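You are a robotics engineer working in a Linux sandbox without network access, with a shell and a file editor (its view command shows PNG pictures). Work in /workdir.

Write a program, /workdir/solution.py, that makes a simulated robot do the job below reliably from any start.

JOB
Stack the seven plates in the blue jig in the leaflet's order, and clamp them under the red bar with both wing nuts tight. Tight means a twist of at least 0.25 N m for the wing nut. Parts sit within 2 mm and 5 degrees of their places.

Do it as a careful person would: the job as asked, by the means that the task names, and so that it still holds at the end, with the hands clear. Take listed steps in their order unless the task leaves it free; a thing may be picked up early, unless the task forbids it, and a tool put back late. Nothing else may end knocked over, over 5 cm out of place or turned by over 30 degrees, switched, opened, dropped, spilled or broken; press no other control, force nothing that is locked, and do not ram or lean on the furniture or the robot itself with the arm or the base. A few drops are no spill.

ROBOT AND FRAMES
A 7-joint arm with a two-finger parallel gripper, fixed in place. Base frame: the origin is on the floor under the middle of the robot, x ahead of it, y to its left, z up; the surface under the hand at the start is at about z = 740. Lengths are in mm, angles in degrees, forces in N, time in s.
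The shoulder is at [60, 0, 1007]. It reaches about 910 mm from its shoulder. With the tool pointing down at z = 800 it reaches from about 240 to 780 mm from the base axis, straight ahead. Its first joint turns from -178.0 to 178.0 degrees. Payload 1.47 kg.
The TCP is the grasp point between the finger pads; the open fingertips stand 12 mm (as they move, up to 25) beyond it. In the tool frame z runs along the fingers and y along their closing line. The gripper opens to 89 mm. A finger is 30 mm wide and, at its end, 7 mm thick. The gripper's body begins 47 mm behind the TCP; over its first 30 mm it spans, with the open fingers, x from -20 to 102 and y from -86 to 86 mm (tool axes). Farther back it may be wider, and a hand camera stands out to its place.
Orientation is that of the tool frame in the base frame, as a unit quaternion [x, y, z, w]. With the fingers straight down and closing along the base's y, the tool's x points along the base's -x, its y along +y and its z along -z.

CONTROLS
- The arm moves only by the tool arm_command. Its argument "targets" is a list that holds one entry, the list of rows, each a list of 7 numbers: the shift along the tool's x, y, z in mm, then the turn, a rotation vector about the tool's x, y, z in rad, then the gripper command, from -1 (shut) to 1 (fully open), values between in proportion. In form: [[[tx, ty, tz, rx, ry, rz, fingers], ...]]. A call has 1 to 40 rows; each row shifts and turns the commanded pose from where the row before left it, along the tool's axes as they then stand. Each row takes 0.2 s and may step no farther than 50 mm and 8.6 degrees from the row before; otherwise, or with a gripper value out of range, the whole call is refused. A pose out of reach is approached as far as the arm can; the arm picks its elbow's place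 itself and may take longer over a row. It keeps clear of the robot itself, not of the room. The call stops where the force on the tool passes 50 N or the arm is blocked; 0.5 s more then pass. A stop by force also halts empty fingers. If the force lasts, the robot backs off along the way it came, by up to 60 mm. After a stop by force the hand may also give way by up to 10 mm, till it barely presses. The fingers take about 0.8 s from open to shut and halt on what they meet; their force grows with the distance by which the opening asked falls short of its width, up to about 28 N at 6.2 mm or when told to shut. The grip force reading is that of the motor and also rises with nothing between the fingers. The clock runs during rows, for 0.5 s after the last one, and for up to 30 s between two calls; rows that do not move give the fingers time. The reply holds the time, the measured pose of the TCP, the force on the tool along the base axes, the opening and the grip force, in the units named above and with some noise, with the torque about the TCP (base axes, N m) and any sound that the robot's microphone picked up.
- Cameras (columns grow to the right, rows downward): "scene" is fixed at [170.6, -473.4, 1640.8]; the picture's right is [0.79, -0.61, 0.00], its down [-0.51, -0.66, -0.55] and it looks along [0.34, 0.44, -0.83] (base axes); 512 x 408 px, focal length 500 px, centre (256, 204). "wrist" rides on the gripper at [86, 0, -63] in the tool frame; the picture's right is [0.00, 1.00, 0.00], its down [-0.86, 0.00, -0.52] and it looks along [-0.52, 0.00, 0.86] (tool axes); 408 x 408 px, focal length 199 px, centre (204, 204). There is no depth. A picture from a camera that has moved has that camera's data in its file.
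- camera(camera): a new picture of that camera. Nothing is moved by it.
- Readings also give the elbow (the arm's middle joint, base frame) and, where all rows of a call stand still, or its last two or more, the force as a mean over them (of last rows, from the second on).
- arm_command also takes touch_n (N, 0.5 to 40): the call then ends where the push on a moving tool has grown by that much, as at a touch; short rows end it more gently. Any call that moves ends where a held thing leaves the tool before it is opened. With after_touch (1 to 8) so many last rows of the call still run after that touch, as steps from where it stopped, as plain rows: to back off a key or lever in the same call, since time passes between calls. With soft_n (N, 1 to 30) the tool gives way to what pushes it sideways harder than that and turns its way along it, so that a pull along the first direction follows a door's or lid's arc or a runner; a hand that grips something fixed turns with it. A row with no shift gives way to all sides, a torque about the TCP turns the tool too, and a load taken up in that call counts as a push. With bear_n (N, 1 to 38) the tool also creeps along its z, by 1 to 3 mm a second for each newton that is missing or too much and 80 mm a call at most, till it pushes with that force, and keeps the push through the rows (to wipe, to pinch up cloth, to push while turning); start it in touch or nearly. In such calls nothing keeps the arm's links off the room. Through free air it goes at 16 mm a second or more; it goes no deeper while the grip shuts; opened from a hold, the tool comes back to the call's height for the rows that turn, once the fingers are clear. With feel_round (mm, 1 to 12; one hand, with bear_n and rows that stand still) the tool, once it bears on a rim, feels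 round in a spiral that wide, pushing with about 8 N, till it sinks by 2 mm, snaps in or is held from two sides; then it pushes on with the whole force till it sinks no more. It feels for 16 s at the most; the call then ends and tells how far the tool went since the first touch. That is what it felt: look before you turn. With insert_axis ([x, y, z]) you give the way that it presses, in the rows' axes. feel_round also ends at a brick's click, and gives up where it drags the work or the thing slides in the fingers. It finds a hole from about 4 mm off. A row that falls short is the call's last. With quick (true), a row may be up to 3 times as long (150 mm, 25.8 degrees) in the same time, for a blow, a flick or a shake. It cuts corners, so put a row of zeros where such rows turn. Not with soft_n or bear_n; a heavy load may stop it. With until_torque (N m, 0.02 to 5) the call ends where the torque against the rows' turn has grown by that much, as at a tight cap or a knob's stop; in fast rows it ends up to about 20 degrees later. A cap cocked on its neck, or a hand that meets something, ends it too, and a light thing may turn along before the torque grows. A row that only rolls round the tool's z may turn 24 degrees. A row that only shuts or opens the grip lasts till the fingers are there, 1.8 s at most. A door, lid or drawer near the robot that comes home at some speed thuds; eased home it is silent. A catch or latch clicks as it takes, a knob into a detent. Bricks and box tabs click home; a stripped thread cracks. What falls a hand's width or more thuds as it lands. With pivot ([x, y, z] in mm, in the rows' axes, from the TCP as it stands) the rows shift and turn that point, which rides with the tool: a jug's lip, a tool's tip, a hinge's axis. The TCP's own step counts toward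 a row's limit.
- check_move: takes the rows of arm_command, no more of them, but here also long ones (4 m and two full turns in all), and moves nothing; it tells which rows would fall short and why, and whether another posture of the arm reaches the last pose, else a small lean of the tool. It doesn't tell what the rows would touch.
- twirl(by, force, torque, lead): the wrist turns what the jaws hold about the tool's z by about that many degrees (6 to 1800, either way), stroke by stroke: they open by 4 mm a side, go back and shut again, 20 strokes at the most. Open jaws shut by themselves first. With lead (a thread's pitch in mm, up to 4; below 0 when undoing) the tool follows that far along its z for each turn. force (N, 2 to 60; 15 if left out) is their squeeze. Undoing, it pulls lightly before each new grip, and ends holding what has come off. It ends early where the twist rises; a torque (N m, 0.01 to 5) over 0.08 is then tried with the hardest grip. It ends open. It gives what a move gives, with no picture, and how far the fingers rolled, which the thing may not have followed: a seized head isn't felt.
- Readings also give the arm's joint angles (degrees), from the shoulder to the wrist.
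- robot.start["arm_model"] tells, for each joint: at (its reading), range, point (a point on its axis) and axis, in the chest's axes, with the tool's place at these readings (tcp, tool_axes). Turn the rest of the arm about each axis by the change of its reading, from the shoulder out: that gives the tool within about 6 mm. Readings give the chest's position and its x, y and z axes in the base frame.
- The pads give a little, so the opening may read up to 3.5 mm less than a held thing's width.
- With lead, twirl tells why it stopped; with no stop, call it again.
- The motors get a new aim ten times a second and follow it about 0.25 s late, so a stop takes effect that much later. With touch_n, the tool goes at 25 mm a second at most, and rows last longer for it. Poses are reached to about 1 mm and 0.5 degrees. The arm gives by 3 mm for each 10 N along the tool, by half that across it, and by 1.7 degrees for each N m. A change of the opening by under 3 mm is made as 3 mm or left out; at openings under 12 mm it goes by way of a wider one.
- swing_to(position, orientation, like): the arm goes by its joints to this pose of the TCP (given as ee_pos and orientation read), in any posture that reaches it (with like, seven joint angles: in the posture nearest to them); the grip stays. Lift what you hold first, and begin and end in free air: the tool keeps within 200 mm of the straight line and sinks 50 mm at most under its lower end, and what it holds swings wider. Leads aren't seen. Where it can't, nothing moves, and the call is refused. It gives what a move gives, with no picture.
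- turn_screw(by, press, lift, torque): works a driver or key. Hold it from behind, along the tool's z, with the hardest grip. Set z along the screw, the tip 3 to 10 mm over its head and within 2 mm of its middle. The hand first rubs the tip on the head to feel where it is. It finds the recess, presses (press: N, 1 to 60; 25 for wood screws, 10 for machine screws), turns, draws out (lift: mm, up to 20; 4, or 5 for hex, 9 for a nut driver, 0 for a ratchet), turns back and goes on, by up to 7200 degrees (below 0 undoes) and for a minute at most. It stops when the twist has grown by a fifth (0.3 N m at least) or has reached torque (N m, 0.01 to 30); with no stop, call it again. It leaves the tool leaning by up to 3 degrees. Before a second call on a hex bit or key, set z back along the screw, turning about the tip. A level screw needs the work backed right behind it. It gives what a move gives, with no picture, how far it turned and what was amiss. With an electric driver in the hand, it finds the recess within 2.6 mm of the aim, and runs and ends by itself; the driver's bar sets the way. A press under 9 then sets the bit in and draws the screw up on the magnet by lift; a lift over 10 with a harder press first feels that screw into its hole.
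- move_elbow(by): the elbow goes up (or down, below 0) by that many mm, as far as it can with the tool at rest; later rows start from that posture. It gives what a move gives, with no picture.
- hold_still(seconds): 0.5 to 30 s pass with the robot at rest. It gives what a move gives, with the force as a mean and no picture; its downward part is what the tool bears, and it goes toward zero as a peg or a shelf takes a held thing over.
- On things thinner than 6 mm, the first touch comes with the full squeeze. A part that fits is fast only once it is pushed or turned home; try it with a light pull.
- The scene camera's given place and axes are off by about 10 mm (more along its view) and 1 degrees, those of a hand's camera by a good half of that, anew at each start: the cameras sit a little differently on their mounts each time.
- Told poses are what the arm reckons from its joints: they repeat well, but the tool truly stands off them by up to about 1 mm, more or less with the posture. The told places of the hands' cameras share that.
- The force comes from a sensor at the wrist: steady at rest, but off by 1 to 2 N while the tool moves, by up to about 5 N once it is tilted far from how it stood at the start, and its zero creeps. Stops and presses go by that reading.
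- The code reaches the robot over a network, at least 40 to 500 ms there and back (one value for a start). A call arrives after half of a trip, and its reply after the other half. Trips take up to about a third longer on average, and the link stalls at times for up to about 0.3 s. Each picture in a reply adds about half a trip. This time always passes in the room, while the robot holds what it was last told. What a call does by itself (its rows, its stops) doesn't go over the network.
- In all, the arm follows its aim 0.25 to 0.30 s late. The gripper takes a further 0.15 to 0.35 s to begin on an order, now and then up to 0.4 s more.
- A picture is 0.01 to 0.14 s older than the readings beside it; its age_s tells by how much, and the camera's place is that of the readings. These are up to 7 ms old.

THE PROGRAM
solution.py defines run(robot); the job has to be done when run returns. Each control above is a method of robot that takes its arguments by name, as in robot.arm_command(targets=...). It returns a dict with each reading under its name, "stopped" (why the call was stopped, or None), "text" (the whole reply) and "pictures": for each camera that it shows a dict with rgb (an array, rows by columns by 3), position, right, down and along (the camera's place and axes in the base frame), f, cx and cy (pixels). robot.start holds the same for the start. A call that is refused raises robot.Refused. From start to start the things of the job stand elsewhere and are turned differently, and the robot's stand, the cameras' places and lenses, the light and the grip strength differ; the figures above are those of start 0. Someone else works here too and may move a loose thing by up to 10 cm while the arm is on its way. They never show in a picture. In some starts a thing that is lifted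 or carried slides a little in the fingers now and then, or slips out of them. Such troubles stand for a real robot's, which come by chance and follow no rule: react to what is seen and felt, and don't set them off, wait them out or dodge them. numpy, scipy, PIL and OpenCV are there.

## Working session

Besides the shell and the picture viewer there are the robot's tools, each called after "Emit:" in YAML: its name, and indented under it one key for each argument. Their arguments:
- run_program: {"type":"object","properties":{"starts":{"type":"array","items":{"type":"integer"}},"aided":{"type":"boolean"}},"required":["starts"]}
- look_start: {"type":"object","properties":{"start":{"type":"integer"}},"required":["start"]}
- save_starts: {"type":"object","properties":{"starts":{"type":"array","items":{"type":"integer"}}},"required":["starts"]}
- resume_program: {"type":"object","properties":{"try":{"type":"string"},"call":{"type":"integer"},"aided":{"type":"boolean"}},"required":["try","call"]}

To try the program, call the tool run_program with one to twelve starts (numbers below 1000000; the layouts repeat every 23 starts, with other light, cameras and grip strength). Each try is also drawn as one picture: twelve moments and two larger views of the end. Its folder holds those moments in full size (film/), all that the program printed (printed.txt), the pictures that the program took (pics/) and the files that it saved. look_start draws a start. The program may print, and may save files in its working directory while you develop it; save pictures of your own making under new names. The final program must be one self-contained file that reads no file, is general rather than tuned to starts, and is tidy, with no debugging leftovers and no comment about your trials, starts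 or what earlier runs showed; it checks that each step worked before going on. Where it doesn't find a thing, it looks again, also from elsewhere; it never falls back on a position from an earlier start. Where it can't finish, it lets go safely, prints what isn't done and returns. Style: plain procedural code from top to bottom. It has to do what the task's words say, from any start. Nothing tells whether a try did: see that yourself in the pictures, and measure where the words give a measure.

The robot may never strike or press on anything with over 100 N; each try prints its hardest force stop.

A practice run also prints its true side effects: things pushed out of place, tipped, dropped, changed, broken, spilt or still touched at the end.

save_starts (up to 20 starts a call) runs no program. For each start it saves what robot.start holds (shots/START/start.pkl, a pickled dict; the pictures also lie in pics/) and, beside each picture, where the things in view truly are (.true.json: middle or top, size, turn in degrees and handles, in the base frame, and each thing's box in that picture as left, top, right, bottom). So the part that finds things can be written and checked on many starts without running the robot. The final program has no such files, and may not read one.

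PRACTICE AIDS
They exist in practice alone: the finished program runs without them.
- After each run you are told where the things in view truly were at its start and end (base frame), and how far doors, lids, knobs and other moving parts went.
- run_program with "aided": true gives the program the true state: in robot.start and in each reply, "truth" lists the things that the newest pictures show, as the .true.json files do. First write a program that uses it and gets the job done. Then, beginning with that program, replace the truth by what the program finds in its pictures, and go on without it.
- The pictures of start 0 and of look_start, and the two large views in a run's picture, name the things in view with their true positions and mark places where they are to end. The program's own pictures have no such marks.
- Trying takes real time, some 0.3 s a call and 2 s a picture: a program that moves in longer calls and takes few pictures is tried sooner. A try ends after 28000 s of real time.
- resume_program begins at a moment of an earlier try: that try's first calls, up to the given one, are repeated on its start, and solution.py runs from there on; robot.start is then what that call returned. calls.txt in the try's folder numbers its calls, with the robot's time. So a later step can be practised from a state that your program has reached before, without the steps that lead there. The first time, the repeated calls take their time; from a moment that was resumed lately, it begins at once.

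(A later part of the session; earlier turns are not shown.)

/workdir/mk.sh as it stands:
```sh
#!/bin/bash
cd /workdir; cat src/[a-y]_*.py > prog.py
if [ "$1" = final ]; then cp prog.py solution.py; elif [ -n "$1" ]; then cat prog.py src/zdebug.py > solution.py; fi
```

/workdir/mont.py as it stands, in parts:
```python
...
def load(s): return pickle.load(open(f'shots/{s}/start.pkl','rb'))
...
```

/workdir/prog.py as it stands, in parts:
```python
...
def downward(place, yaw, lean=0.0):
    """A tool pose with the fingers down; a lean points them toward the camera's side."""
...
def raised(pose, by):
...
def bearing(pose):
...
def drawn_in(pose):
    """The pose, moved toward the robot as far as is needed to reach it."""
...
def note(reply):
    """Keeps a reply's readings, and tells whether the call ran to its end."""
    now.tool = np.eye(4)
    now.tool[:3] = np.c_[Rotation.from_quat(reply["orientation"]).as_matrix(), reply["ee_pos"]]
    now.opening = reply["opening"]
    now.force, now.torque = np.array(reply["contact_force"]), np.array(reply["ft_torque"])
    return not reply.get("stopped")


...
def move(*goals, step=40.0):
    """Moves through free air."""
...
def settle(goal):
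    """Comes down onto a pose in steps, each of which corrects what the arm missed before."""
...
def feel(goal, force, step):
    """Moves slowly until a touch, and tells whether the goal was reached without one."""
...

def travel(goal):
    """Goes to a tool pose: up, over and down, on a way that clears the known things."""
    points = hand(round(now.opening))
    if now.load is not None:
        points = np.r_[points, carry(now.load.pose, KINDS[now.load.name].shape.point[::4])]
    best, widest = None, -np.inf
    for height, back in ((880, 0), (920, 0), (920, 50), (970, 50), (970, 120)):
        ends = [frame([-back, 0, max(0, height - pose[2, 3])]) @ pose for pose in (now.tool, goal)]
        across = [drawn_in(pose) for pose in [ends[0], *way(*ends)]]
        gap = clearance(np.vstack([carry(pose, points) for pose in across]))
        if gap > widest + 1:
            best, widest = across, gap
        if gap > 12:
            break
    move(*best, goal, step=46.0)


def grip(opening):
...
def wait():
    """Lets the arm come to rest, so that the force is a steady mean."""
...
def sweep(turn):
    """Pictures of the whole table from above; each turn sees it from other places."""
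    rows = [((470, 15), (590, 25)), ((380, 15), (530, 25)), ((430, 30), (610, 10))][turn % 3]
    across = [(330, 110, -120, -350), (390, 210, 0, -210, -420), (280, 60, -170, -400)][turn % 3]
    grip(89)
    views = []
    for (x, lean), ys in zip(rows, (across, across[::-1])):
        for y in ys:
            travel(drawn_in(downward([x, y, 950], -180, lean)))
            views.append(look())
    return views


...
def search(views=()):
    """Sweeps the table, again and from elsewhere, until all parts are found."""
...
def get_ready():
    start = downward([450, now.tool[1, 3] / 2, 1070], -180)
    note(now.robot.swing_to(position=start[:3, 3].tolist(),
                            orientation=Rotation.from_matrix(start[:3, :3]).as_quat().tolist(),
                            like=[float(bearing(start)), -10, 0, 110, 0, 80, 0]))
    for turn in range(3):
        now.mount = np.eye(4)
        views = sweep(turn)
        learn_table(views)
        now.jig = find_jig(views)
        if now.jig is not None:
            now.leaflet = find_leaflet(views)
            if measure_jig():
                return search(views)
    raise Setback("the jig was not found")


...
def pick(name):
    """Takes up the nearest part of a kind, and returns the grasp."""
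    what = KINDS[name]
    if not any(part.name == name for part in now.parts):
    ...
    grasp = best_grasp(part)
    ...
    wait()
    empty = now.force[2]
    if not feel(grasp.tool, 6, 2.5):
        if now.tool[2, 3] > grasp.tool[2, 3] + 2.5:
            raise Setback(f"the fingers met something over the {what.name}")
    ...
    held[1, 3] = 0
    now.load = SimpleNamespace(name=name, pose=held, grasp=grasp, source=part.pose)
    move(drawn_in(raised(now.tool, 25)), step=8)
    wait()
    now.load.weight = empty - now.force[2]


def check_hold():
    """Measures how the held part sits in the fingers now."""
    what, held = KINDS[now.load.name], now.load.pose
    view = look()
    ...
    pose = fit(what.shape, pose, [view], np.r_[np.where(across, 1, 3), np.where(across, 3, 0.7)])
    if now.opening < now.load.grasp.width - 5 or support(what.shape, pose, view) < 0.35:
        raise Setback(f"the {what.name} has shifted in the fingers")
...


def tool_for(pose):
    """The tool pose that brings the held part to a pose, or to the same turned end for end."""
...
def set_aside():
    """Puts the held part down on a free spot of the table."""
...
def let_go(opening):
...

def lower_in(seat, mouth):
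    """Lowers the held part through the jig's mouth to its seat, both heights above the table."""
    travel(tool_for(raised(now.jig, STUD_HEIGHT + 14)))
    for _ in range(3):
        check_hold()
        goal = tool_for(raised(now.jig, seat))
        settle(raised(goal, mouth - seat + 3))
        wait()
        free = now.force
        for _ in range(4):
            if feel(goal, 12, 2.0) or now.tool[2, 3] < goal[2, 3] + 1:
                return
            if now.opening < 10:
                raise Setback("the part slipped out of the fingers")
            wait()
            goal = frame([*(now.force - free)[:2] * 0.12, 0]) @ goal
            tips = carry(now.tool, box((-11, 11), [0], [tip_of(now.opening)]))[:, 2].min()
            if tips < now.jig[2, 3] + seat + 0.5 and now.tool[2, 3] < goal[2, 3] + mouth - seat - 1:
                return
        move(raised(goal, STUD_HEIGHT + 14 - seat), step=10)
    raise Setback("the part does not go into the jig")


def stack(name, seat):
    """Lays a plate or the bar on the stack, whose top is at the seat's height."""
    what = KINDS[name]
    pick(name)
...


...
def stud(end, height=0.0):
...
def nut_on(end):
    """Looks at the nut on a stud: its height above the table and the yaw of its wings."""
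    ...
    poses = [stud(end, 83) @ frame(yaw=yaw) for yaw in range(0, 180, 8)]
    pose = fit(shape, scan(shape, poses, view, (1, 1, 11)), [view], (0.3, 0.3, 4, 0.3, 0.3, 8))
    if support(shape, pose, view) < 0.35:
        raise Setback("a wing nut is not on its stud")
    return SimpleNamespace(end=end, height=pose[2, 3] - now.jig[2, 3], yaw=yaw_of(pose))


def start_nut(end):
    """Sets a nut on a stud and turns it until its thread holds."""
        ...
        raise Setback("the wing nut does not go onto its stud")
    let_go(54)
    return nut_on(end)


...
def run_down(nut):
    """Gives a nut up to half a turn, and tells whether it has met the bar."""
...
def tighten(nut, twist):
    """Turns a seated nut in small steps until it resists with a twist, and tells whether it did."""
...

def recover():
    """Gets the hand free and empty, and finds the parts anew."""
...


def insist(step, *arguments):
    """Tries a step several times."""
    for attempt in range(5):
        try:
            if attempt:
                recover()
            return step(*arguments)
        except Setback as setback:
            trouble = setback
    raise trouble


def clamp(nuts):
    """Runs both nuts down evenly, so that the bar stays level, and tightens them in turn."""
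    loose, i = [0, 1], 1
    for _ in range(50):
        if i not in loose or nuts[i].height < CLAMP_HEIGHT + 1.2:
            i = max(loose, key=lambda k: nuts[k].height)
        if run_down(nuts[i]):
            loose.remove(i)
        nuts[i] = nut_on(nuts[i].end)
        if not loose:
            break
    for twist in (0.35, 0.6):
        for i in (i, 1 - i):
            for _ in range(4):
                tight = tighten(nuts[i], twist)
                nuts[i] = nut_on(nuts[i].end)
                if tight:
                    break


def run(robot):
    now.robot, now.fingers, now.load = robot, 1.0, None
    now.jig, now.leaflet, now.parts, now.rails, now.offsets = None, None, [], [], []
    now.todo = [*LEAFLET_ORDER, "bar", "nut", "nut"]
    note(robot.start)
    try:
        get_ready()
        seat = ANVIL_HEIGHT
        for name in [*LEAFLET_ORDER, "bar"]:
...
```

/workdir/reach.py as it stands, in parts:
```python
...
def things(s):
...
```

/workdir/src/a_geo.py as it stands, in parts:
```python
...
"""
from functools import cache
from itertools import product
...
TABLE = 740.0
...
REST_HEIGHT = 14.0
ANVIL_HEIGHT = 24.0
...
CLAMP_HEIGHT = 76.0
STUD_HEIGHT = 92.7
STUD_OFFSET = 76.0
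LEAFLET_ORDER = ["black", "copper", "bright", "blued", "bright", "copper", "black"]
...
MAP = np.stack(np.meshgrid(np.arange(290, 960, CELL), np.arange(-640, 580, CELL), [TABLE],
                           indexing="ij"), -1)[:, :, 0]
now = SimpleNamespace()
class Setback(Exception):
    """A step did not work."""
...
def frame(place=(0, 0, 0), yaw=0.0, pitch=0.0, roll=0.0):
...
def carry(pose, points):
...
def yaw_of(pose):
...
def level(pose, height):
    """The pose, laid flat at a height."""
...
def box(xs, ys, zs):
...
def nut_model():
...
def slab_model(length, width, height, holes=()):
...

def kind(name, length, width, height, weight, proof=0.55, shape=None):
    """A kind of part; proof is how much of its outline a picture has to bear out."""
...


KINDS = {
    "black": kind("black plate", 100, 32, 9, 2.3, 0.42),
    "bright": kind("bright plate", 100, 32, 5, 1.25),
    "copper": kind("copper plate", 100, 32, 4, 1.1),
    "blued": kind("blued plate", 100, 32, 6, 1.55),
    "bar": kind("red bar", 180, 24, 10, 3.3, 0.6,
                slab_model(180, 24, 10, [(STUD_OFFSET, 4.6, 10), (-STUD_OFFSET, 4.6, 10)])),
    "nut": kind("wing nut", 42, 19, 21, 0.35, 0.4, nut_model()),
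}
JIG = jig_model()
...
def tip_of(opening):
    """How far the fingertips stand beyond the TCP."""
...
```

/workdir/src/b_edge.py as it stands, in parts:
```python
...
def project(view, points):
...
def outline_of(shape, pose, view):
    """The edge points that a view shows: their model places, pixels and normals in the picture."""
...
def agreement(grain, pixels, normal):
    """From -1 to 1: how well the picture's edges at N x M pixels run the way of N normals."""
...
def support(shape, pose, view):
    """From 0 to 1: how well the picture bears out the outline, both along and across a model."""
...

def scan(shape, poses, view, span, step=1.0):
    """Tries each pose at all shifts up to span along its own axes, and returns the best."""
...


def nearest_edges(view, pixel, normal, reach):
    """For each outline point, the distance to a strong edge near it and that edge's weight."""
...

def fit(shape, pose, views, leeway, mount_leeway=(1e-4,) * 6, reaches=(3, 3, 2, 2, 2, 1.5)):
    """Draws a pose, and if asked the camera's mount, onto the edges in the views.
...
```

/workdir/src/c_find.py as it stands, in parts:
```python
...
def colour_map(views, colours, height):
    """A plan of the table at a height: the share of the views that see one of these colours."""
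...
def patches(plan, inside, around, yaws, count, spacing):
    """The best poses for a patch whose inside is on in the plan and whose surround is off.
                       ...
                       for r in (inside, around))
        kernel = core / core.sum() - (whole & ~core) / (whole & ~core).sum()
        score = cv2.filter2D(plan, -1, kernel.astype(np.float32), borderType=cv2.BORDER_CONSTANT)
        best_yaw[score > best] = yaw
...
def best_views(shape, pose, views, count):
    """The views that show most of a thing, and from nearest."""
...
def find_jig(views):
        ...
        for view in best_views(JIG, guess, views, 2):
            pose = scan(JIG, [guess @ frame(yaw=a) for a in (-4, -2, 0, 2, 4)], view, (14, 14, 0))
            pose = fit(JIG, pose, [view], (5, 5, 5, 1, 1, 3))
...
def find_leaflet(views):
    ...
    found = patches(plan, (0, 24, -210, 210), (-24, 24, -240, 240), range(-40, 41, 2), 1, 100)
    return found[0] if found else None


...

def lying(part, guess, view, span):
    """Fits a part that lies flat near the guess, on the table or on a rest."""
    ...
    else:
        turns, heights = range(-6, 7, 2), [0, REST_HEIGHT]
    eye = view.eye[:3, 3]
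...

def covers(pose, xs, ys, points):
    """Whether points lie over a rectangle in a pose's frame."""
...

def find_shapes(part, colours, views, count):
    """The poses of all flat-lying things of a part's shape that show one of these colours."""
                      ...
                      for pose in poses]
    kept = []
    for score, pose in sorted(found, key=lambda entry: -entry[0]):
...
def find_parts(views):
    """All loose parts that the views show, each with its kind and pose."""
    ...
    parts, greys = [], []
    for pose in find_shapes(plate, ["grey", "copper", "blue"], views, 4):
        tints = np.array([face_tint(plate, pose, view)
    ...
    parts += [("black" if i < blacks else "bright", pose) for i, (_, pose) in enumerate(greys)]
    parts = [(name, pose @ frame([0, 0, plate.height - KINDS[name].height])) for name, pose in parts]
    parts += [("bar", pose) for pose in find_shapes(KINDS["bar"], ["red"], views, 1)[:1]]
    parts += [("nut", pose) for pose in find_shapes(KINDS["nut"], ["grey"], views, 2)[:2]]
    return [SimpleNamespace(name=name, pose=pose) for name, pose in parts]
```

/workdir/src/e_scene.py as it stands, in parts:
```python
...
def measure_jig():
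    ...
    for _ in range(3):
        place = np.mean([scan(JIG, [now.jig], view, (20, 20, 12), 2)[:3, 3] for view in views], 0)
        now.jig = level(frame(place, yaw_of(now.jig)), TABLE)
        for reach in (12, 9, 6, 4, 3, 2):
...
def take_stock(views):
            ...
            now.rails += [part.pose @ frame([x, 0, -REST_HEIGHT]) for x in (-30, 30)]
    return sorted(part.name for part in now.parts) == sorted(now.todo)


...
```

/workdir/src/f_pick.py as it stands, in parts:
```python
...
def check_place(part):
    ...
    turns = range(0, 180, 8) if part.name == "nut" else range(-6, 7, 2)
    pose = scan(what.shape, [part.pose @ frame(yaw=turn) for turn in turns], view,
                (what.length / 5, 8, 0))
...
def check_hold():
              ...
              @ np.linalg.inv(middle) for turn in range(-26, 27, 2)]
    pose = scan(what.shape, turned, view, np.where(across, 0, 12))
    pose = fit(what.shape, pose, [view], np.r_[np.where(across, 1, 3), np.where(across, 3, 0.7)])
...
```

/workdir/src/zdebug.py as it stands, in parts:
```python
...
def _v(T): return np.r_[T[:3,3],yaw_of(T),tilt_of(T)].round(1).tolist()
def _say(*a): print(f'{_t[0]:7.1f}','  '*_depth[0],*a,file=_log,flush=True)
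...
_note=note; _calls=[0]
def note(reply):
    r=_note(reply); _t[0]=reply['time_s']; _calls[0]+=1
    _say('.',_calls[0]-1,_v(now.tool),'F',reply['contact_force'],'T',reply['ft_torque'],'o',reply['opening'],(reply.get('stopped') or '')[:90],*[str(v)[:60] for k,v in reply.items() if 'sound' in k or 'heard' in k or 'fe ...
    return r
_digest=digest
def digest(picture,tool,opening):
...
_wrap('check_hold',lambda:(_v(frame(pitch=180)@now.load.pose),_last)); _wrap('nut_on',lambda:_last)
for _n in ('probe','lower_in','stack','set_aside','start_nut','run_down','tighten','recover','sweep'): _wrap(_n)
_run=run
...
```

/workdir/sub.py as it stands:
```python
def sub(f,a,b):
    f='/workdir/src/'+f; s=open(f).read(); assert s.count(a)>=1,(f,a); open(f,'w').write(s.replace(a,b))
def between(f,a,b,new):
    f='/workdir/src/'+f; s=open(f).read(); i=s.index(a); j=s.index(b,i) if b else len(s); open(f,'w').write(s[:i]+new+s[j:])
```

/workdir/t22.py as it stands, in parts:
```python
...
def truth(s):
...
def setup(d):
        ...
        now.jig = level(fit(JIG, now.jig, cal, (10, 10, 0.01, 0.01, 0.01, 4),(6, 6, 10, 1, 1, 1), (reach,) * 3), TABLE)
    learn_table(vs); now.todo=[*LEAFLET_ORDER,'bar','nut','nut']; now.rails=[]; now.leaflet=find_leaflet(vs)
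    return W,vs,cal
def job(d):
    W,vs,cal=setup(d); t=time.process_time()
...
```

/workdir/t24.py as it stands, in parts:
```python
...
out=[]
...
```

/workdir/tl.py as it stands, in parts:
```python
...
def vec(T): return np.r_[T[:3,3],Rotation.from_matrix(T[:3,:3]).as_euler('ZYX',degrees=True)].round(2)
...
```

```bash
cd /workdir && python3 - <<'E'
from sub import *
# --- scan over several views
between('b_edge.py','def scan(','def nearest_edges','''def scan(shape, poses, views, span, step=1.0):
    """Tries each pose at all shifts up to span along its own axes, and returns the best."""
    steps = [np.arange(-round(s / step), round(s / step) + 1) * step for s in span]
    shifts = np.stack(np.meshgrid(*steps), -1).reshape(-1, 3)
    scores = np.zeros((len(poses), len(shifts)))
    for (pose, score), view in product(zip(poses, scores), views):
        point, _, normal = outline_of(shape, pose, view)
        if len(point) > 20:
            some = slice(None, None, 1 + len(point) // 200)
            moved = carry(pose, point[some])[:, None] + shifts @ pose[:3, :3].T
            agreed = agreement(view.grain, project(view, moved), normal[some])
            score += agreed.mean(0) * np.sqrt(len(point))
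    i, k = np.unravel_index(scores.argmax(), scores.shape)
    return poses[i] @ frame(shifts[k])


''')
sub('c_find.py',"for a in (-4, -2, 0, 2, 4)], view, (14","for a in range(-4, 5, 2)], [view], (14")
sub('e_scene.py',"place = np.mean([scan(JIG, [now.jig], view, (20, 20, 12), 2)[:3, 3] for view in views], 0)\n        now.jig = level(frame(place, yaw_of(now.jig)), TABLE)",
 "places = [scan(JIG, [now.jig], [view], (20, 20, 12), 2)[:3, 3] for view in views]\n        now.jig = level(frame(np.mean(places, 0), yaw_of(now.jig)), TABLE)")
sub('f_pick.py',"for turn in turns], view,","for turn in turns], [view],")
sub('f_pick.py',"turned, view, np.where","turned, [view], np.where")
between('c_find.py','def lying(','def covers','''def lying(part, guess, views):
    """Fits a part that lies flat near the guess, on the table or on a rest."""
    if part is KINDS["nut"]:
        turns, heights = range(0, 180, 8), [0]
    else:
        turns, heights = range(-6, 7, 2), [0, 5, 10, REST_HEIGHT, 19]
    poses = [level(guess, TABLE + height) @ frame(yaw=turn) for height in heights for turn in turns]
    return fit(part.shape, scan(part.shape, poses, views, (9, 9, 0)), views, (3, 3, 1, 0.1, 0.1, 5))


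''')
between('c_find.py','def find_shapes(','    kept = []','''def find_shapes(part, colours, views, count, others=()):
    """The poses of all flat-lying things of a part's shape that show one of these colours."""
    length, width = part.length / 2, part.width / 2
    taken = covers(now.jig, (-100, 100), (-45, 45), MAP)
    taken |= covers(now.leaflet, (-2, 400), (-230, 230), MAP)
    for name, pose in others:
        taken |= covers(pose, np.array([-0.55, 0.55]) * KINDS[name].length, (-20, 20), MAP)
    found = []
    for colour in colours:
        plan = np.sqrt(colour_map(views, [colour], 16)) * ~taken
        if part is KINDS["nut"]:
            guesses = patches(plan, (-12, 12, -12, 12), (-30, 30, -30, 30), [0], 6 * count, 30)
        else:
            guesses = patches(plan, (-length, length, -width, width),
                              (-length - 10, length + 10, -width - 10, width + 10),
                              range(0, 180, 5), 2 * count + 2, 35)
        for guess in guesses:
            near = best_views(part.shape, guess, views, 3)
            if near:
                pose = lying(part, guess, near)
                found.append((np.mean(sorted(support(part.shape, pose, v) for v in near)[-2:]), pose))
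''')
sub('c_find.py','''find_shapes(KINDS["nut"], ["grey"], views, 2)''','''find_shapes(KINDS["nut"], ["grey"], views, 2, parts)''')
sub('c_find.py',"    return found[0] if found else None\n","    return found[0] if found else frame([now.jig[0, 3] + 150, now.jig[1, 3], TABLE])\n")
E
./mk.sh; python3 - <<'E'
s=open('/workdir/t22.py').read()
s=s.replace("def job(d):","""_fs=prog.find_shapes; LOG=[]
_ly=prog.lying
def ly(part,guess,near):
    p=_ly(part,guess,near); LOG.append((part.name[:3],p,np.mean(sorted(support(part.shape,p,v) for v in near)[-2:]))); return p
prog.lying=ly
def job(d):
    LOG.clear()""").replace("    return s\n","""    T=truth(int(d.split('start')[1]))
    for k,ns in (('bri',('black','bright','copper','blued')),('red',('bar',)),('win',('nut',))):
        good=[max([sc for kk,p,sc in LOG if kk==k and np.linalg.norm(p[:2,3]-c[:2])<3]+[0]) for n,c,_ in T if n in ns]
        bad=[sc for kk,p,sc in LOG if kk==k and min(np.linalg.norm(p[:2,3]-c[:2]) for n,c,_ in T if n in ns)>20]
        s+=f' | {k} {min(good):.2f} {max(bad+[0]):.2f}'
    return s
""",1)
open('/workdir/t22.py','w').write(s)
E
export OMP_NUM_THREADS=1 OPENBLAS_NUM_THREADS=1; python3 t22.py s; python3 t22.py c
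```

```text
012_start0 12s 10  | bri 0.67 0.32 | red 0.84 0.16 | win 0.52 0.04
013_start1 11s 9  MISS nut[761.  -7. 750.] | bri 0.74 0.25 | red 0.86 0.07 | win 0.00 0.09
013_start3 11s 10  BAD bar[ 631. -450.  759.]:bar 1.5 -3.0 -0 | bri 0.78 0.37 | red 0.85 0.13 | win 0.53 0.11
013_start8 10s 10  | bri 0.76 0.45 | red 0.84 0.01 | win 0.50 0.22
013_start16 11s 10  | bri 0.76 0.36 | red 0.81 0.09 | win 0.48 0.16
013_start17 13s 10  | bri 0.69 0.35 | red 0.85 0.20 | win 0.49 0.21
013_start18 12s 10  | bri 0.73 0.35 | red 0.87 0.06 | win 0.51 0.06
012_start0 14s 10  BAD copper[486. 179. 756.]:copper 2.6 -1.1 -0 | bri 0.67 0.20 | red 0.84 0.16 | win 0.52 0.10
013_start1 14s 9  MISS nut[761.  -7. 750.] | bri 0.71 0.30 | red 0.78 0.07 | win 0.00 0.09
013_start3 15s 10  | bri 0.77 0.36 | red 0.87 0.07 | win 0.60 0.20
013_start8 16s 10  | bri 0.77 0.46 | red 0.83 0.04 | win 0.55 0.13
013_start16 15s 10  | bri 0.71 0.42 | red 0.79 0.09 | win 0.49 0.16
013_start17 16s 10  BAD bar[ 600. -467.  759.]:bar 2.5 -5.2 0 | bri 0.69 0.42 | red 0.75 0.18 | win 0.51 0.11
013_start18 16s 10  | bri 0.65 0.33 | red 0.67 0.04 | win 0.53 0.15
```

```bash
cd /workdir && python3 - <<'E'
from sub import *
sub('c_find.py',"[0, 5, 10, REST_HEIGHT, 19]","[0, REST_HEIGHT]")
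sub('c_find.py',"(3, 3, 1, 0.1, 0.1, 5)","(3, 3, 0.1, 0.1, 0.1, 5)")
sub('a_geo.py','0.35, 0.4, nut_model','0.35, 0.33, nut_model')
E
./mk.sh; cat > t23.py <<'E'
from t22 import *
W,vs,cal=setup('013_start1'); P=find_parts(vs)
for k,p,s in LOG:
    if k=='win': print(vec(p)[:4],round(s,2))
plan=np.sqrt(colour_map(vs,['grey'],16))
cv2.imwrite('v/a.png',cv2.resize((plan[::-1,::-1][40:220,160:400]*255).astype(np.uint8),None,fx=3,fy=3))
E
python3 t23.py
```

```text
[ 325.48 -647.41  740.    112.52] 0.05
[ 367.62 -631.66  740.    120.69] 0.05
[ 640.74 -634.27  740.      0.75] 0.0
[ 543.   -635.82  740.    178.  ] 0.0
[ 487.04 -633.7   740.    176.86] 0.0
[ 393.12 -646.19  740.    132.97] 0.04
[ 573.08 -634.24  740.    176.57] 0.0
[ 445.31 -646.5   740.    134.45] 0.03
[ 696.8  -646.43  740.     50.9 ] 0.09
[ 520.32 -647.98  740.    134.19] 0.05
[ 618.64 -646.95  740.    132.67] 0.05
[573.91  28.3  739.95 138.75] 0.54
```

```bash
cd /workdir && python3 - <<'E'
from sub import *
sub('c_find.py',"kernel = core / core.sum() - (whole","kernel = core / core.sum() - 1.7 * (whole")
sub('c_find.py',"borderType=cv2.BORDER_CONSTANT","borderType=cv2.BORDER_REPLICATE")
E
./mk.sh; sed -i 's/^    learn_table(vs); now.todo/    learn_table(vs); fj=find_jig(vs); print(d,"jig",round(apart(fj,now.jig),1),vec(find_leaflet(vs))[:4]) if __name__=="__main__" else 0; now.todo/' t22.py; export OMP_NUM_THREADS=1 OPENBLAS_NUM_THREADS=1; python3 t22.py s; python3 - <<'E'
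import json
for s in (0,1,3,8,16,17,18):
    for t in json.load(open(f'/workdir/shots/{s}/pics/000_scene.true.json'))['things']:
        if 'leaf' in t['name']: print(s,t['centre'],t['yaw'])
E
```

```text
013_start1 jig 0.3 [808. -58. 740.   0.]
013_start3 jig 0.3 [ 860. -126.  740.    2.]
013_start16 jig 0.2 [798. -68. 740.  -2.]
013_start18 jig 0.6 [ 828. -140.  740.   -2.]
012_start0 jig 0.7 [684.  -2. 740.   2.]
013_start8 jig 1.3 [812. -76. 740.  -4.]
013_start17 jig 0.7 [858.  22. 740.   2.]
012_start0 8s 9  MISS black[490. 120. 758.] BAD bright[481. 239. 756.]:black 0.5 -1.4 -0 BAD black[ 520. -261.  758.]:black 3.5 -3.5 -0 | bri 0.00 0.42 | red 0.84 0.16 | win 0.52 0.03
013_start1 7s 10  BAD black[701. 191. 758.]:black 1.1 -3.4 -1 BAD black[ 688. -315.  758.]:black 1.8 -3.4 -3 | bri 0.64 0.28 | red 0.86 0.08 | win 0.47 0.14
013_start3 7s 10  BAD black[751. 138. 758.]:black 0.7 -3.4 -0 BAD black[ 630. -330.  758.]:black 0.9 -3.4 -1 | bri 0.69 0.53 | red 0.87 0.14 | win 0.53 0.12
013_start8 7s 9  BAD black[653. 181. 758.]:black 0.9 -3.5 0 BAD blued[ 703. -408.  757.]:blued 2.5 -0.9 -1 MISS black[ 707. -348.  758.] | bri 0.55 0.46 | red 0.84 0.03 | win 0.50 0.22
013_start16 7s 10  BAD black[502.  79. 758.]:black 1.7 -3.5 0 BAD black[ 696. -343.  758.]:black 0.6 -3.5 -0 | bri 0.76 0.32 | red 0.81 0.10 | win 0.48 0.16
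013_start17 8s 10  BAD black[663. 183. 758.]:black 2.5 -3.4 0 BAD black[ 622. -349.  758.]:black 3.5 -3.5 0 | bri 0.00 0.40 | red 0.85 0.21 | win 0.48 0.19
013_start18 7s 10  BAD black[704. 122. 758.]:black 0.5 -3.4 -0 BAD black[ 612. -353.  758.]:black 3.2 -3.4 0 | bri 0.00 0.33 | red 0.87 0.01 | win 0.51 0.10
```

```bash
cd /workdir && python3 - <<'E'
from sub import *
between('c_find.py','def lying(','def covers','''def lying(part, guess, views, heights=(0, REST_HEIGHT)):
    """Fits a part that lies flat near the guess, on the table or on a rest."""
    turns = range(0, 180, 8) if part is KINDS["nut"] else range(-6, 7, 2)
    poses = [level(guess, TABLE + height) @ frame(yaw=turn) for height in heights for turn in turns]
    pose = scan(part.shape, poses, views, (9, 9, 0))
    return fit(part.shape, pose, views, (3, 3, 0.1, 0.1, 0.1, 5))


''')
sub('c_find.py',"def find_shapes(part, colours, views, count, others=()):","def find_shapes(part, colours, views, count, heights, others=()):")
sub('c_find.py',"pose = lying(part, guess, near)","pose = lying(part, guess, near, heights)")
sub('c_find.py','"blue"], views, 4)','"blue"], views, 4, (0, 4, 14, 18))')
sub('c_find.py','["red"], views, 1)','["red"], views, 1, (0, 14))')
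sub('c_find.py','["grey"], views, 2, parts)','["grey"], views, 2, [0], parts)')
sub('c_find.py','''    parts = [(name, pose @ frame([0, 0, plate.height - KINDS[name].height])) for name, pose in parts]
''','''    parts = [(name, lying(KINDS[name], pose, best_views(plate.shape, pose, views, 3)))
             for name, pose in parts]
''')
E
./mk.sh; sed -i 's/def ly(part,guess,near):/def ly(part,guess,near,*a):/; s/_ly(part,guess,near)/_ly(part,guess,near,*a)/; s/; print(d,"jig".* else 0;/;/; s/ fj=find_jig(vs);//' t22.py; export OMP_NUM_THREADS=1 OPENBLAS_NUM_THREADS=1; python3 t22.py s; python3 t22.py c
```

```text
012_start0 10s 10  | bri 0.66 0.39 | red 0.84 0.16 | win 0.52 0.06
013_start1 9s 10  | bri 0.74 0.28 | red 0.86 0.08 | win 0.47 0.14
013_start3 9s 10  | bri 0.78 0.53 | red 0.87 0.14 | win 0.53 0.12
013_start8 9s 10  | bri 0.77 0.46 | red 0.84 0.03 | win 0.50 0.22
013_start16 9s 10  | bri 0.76 0.34 | red 0.81 0.10 | win 0.48 0.16
013_start17 12s 10  | bri 0.69 0.40 | red 0.85 0.21 | win 0.48 0.19
013_start18 10s 10  | bri 0.74 0.31 | red 0.87 0.01 | win 0.51 0.09
012_start0 12s 9  BAD bright[494.  60. 756.]:black 1.1 2.4 -0 MISS black[ 520. -261.  758.] | bri 0.00 0.40 | red 0.84 0.14 | win 0.52 0.10
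013_start1 13s 10  | bri 0.71 0.48 | red 0.78 0.07 | win 0.56 0.15
013_start3 14s 9  MISS black[ 630. -330.  758.] | bri 0.00 0.47 | red 0.87 0.08 | win 0.60 0.15
013_start8 14s 10  BAD black[ 707. -348.  758.]:black 2.7 0.5 -0 | bri 0.77 0.50 | red 0.83 0.04 | win 0.55 0.22
013_start16 13s 9  MISS black[ 696. -343.  758.] | bri 0.00 0.36 | red 0.78 0.19 | win 0.49 0.16
013_start17 14s 10  | bri 0.69 0.43 | red 0.85 0.21 | win 0.51 0.13
013_start18 14s 10  | bri 0.65 0.36 | red 0.67 0.06 | win 0.53 0.25
```

```bash
cd /workdir && python3 - <<'E'
from sub import *
sub('d_move.py','''    now.opening = reply["opening"]
''','''    now.opening, now.joints = reply["opening"], reply["joint angles"]
''')
sub('d_move.py','''    return not reply.get("stopped")
''','''    if "out of reach" in reply["text"]:
        raise Setback("the arm does not reach that far")
    return not reply.get("stopped")
''')
sub('d_move.py','''def travel(goal):
    """Goes to a tool pose: up, over and down, on a way that clears the known things."""
''','''def unwind():
    """Swings the arm, high over the table, into the posture with the elbow up."""
    home = downward([450, now.tool[1, 3] / 2, 1070], -180)
    if now.tool[2, 3] < 1000:
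        high = drawn_in(raised(now.tool, max(0, 900 - now.tool[2, 3])))
        with suppress(Setback):
            move(high, frame(home[:3, 3] - high[:3, 3]) @ high)
    note(now.robot.swing_to(position=home[:3, 3].tolist(),
                            orientation=Rotation.from_matrix(home[:3, :3]).as_quat().tolist(),
                            like=[float(bearing(home)), -10, 0, 110, 0, 80, 0]))


def travel(goal):
    """Goes to a tool pose: up, over and down, on a way that clears the known things."""
    if abs(now.joints[2]) > 60:
        unwind()
''')
sub('a_geo.py',"from functools","from contextlib import suppress\nfrom functools")
between('e_scene.py',"    start = downward([450","    for turn in range(3)","    unwind()\n")
sub('e_scene.py',"((470, 15), (590, 25)), ((380, 15), (530, 25)), ((430, 30), (610, 10))","((470, 25), (590, 25)), ((450, 10), (540, 32)), ((480, 35), (610, 12))")
# pick: no weighing
sub('f_pick.py','''    wait()
    empty = now.force[2]
''','')
sub('f_pick.py','''    wait()
    now.load.weight = empty - now.force[2]
''','')
sub('f_pick.py',", grasp=grasp, source=part.pose)",", grasp=grasp)")
sub('f_pick.py','Takes up the nearest part of a kind, and returns the grasp.','Takes up the nearest part of a kind.')
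between('a_geo.py','def kind(','JIG = ','''def kind(name, length, width, height, proof=0.55, shape=None):
    """A kind of part; proof is how much of its outline a picture has to bear out."""
    return SimpleNamespace(name=name, length=length, width=width, height=height, proof=proof,
                           shape=shape or slab_model(length, width, height))


KINDS = {
    "black": kind("black plate", 100, 32, 9, 0.42),
    "bright": kind("bright plate", 100, 32, 5),
    "copper": kind("copper plate", 100, 32, 4),
    "blued": kind("blued plate", 100, 32, 6),
    "bar": kind("red bar", 180, 24, 10, 0.55,
                slab_model(180, 24, 10, [(STUD_OFFSET, 4.6, 10), (-STUD_OFFSET, 4.6, 10)])),
    "nut": kind("wing nut", 42, 19, 21, 0.3, nut_model()),
}
''')
between('g_stack.py','def lower_in','def stack','''def lower_in(seat, mouth):
    """Lowers the held part through the jig's mouth to its seat, both heights above the table."""
    travel(tool_for(raised(now.jig, STUD_HEIGHT + 14)))
    aside = np.zeros(3)
    for _ in range(4):
        check_hold()
        goal = tool_for(raised(now.jig, seat))
        settle(raised(frame(aside) @ goal, mouth - seat + 3))
        wait()
        free = now.force
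        for _ in range(3):
            arrived = feel(frame(aside) @ goal, 10, 2.0)
            check_grip()
            left = now.tool[2, 3] - goal[2, 3]
            tips = carry(now.tool, box((-11, 11), [0], [tip_of(now.opening)]))[:, 2].min()
            if arrived or left < 1 or (tips < TABLE + seat + 0.5 and left < mouth - seat - 1):
                return
            wait()
            aside[:2] += 0.12 * (now.force - free)[:2]
            if left > mouth - seat - 6:
                break
        move(raised(goal, STUD_HEIGHT + 14 - seat), step=10)
    raise Setback(f"the {KINDS[now.load.name].name} does not go into the jig")


''')
sub('f_pick.py','''def check_hold():
    """Measures how the held part sits in the fingers now."""
''','''def check_grip():
    if now.opening < now.load.grasp.width - 5:
        raise Setback(f"the {KINDS[now.load.name].name} has slipped out of the fingers")


def check_hold():
    """Measures how the held part sits in the fingers now."""
    check_grip()
''')
sub('f_pick.py',"if now.opening < now.load.grasp.width - 5 or support(what.shape, pose, view) < 0.35:","if support(what.shape, pose, view) < 0.7 * what.proof:")
between('h_nut.py','    pose = fit(shape, scan','    return SimpleNamespace(end','''    pose = fit(shape, scan(shape, poses, [view], (1, 1, 11)), [view], (0.3, 0.3, 4, 0.3, 0.3, 8))
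''')
between('i_run.py','def insist',None,'''def insist(step, *arguments):
    """Tries a step several times."""
    for attempt in range(5):
        try:
            if attempt:
                recover()
            return step(*arguments)
        except (Setback, now.robot.Refused) as setback:
            trouble = setback
    raise Setback(trouble)


def clamp():
    """Runs both nuts down evenly, so that the bar stays level, and tightens them in turn."""
    nuts = [visit(end) for end in (1, -1)]
    loose, i = [0, 1], 1
    for _ in range(50):
        if i not in loose or nuts[i].height < CLAMP_HEIGHT + 1.2:
            i = max(loose, key=lambda k: nuts[k].height)
        if run_down(nuts[i]):
            loose.remove(i)
        nuts[i] = nut_on(nuts[i].end)
        if not loose:
            break
    if loose or max(nut.height for nut in nuts) > CLAMP_HEIGHT + 2.5:
        raise Setback("a wing nut does not run down to the bar")
    for twist in (0.35, 0.6):
        for i in (i, 1 - i):
            for _ in range(4):
                tight = tighten(nuts[i], twist)
                nuts[i] = nut_on(nuts[i].end)
                if tight:
                    break
            else:
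                raise Setback("a wing nut does not get tight")


def run(robot):
    now.robot, now.fingers, now.load = robot, 1.0, None
    now.jig, now.leaflet, now.parts, now.rails, now.offsets = None, None, [], [], []
    now.todo = [*LEAFLET_ORDER, "bar", "nut", "nut"]
    note(robot.start)
    try:
        get_ready()
        seat = ANVIL_HEIGHT
        for name in [*LEAFLET_ORDER, "bar"]:
            insist(stack, name, seat)
            now.todo.remove(name)
            seat += KINDS[name].height
        for end in (1, -1):
            insist(start_nut, end)
            now.todo.remove("nut")
        insist(clamp)
    except (Setback, robot.Refused) as setback:
        steps = [f"fitting a {KINDS[name].name}" for name in now.todo] + ["tightening the nuts"]
        print(f"Stopped, because {setback}. Not done: {', '.join(steps)}.")
    with suppress(Setback, robot.Refused):
        free_hand()
        move(drawn_in(raised(now.tool, 100)))
''')
between('i_run.py','def recover','def insist','''def free_hand():
    """Puts down what the hand still holds, and opens it."""
    if now.load is not None and now.opening > now.load.grasp.width - 5:
        move(drawn_in(raised(now.tool, max(0, 875 - now.tool[2, 3]))), step=10)
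        set_aside()
    let_go(54)


def recover():
    """Gets the hand free and empty, and finds the parts anew."""
    free_hand()
    if now.todo:
        search()


''')
sub('h_nut.py','''    let_go(54)
    return nut_on(end)
''','''    let_go(54)
''')
sub('h_nut.py','''def start_nut(end):''','''def visit(end):
    """Goes over a stud with open fingers and looks at its nut."""
    grip(54)
    travel(downward(stud(end, STUD_HEIGHT + 36)[:3, 3], bearing(stud(end)) - 180))
    return nut_on(end)


def start_nut(end):''')
s=open('src/zdebug.py').read()
s=s.replace("""    r=_note(reply); _t[0]=reply['time_s']; _calls[0]+=1
    _say('.',_calls[0]-1,_v(now.tool),'F',reply['contact_force'],'T',reply['ft_torque'],'o',reply['opening'],(reply.get('stopped') or '')[:90],*[str(v)[:60] for k,v in reply.items() if 'sound' in k or 'heard' in k or 'felt' in k])
    return r""","""    _t[0]=reply['time_s']; _calls[0]+=1
    try: return _note(reply)
    finally: _say('.',_calls[0]-1,_v(now.tool),'F',reply['contact_force'],'T',reply['ft_torque'],'o',reply['opening'],'j3',round(now.joints[2]),(reply.get('stopped') or '')[:90],*[k[:12]+':'+str(v)[:110] for k,v in reply.items() if k not in _KNOWN and 'joints allow' not in k])
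_KNOWN={'stopped','text','time_s','ee_pos','orientation','contact_force','ft_torque','opening','grip_force','joint angles','elbow','chest position','chest axes','pictures','arm_model','truth'}""")
s=s.replace("'recover','sweep')","'recover','sweep','unwind')")
open('src/zdebug.py','w').write(s)
E
./mk.sh dev; python3 -m pyflakes prog.py 2>&1 | head; python3 -c "import solution"
```

```text
python3.13: No module named pyflakes
```

```bash
cd /workdir && sed -i 's/stud(end, STUD_HEIGHT + 36)/stud(end, STUD_HEIGHT + 44)/' src/h_nut.py && ./mk.sh dev
```

```text
(no output)
```

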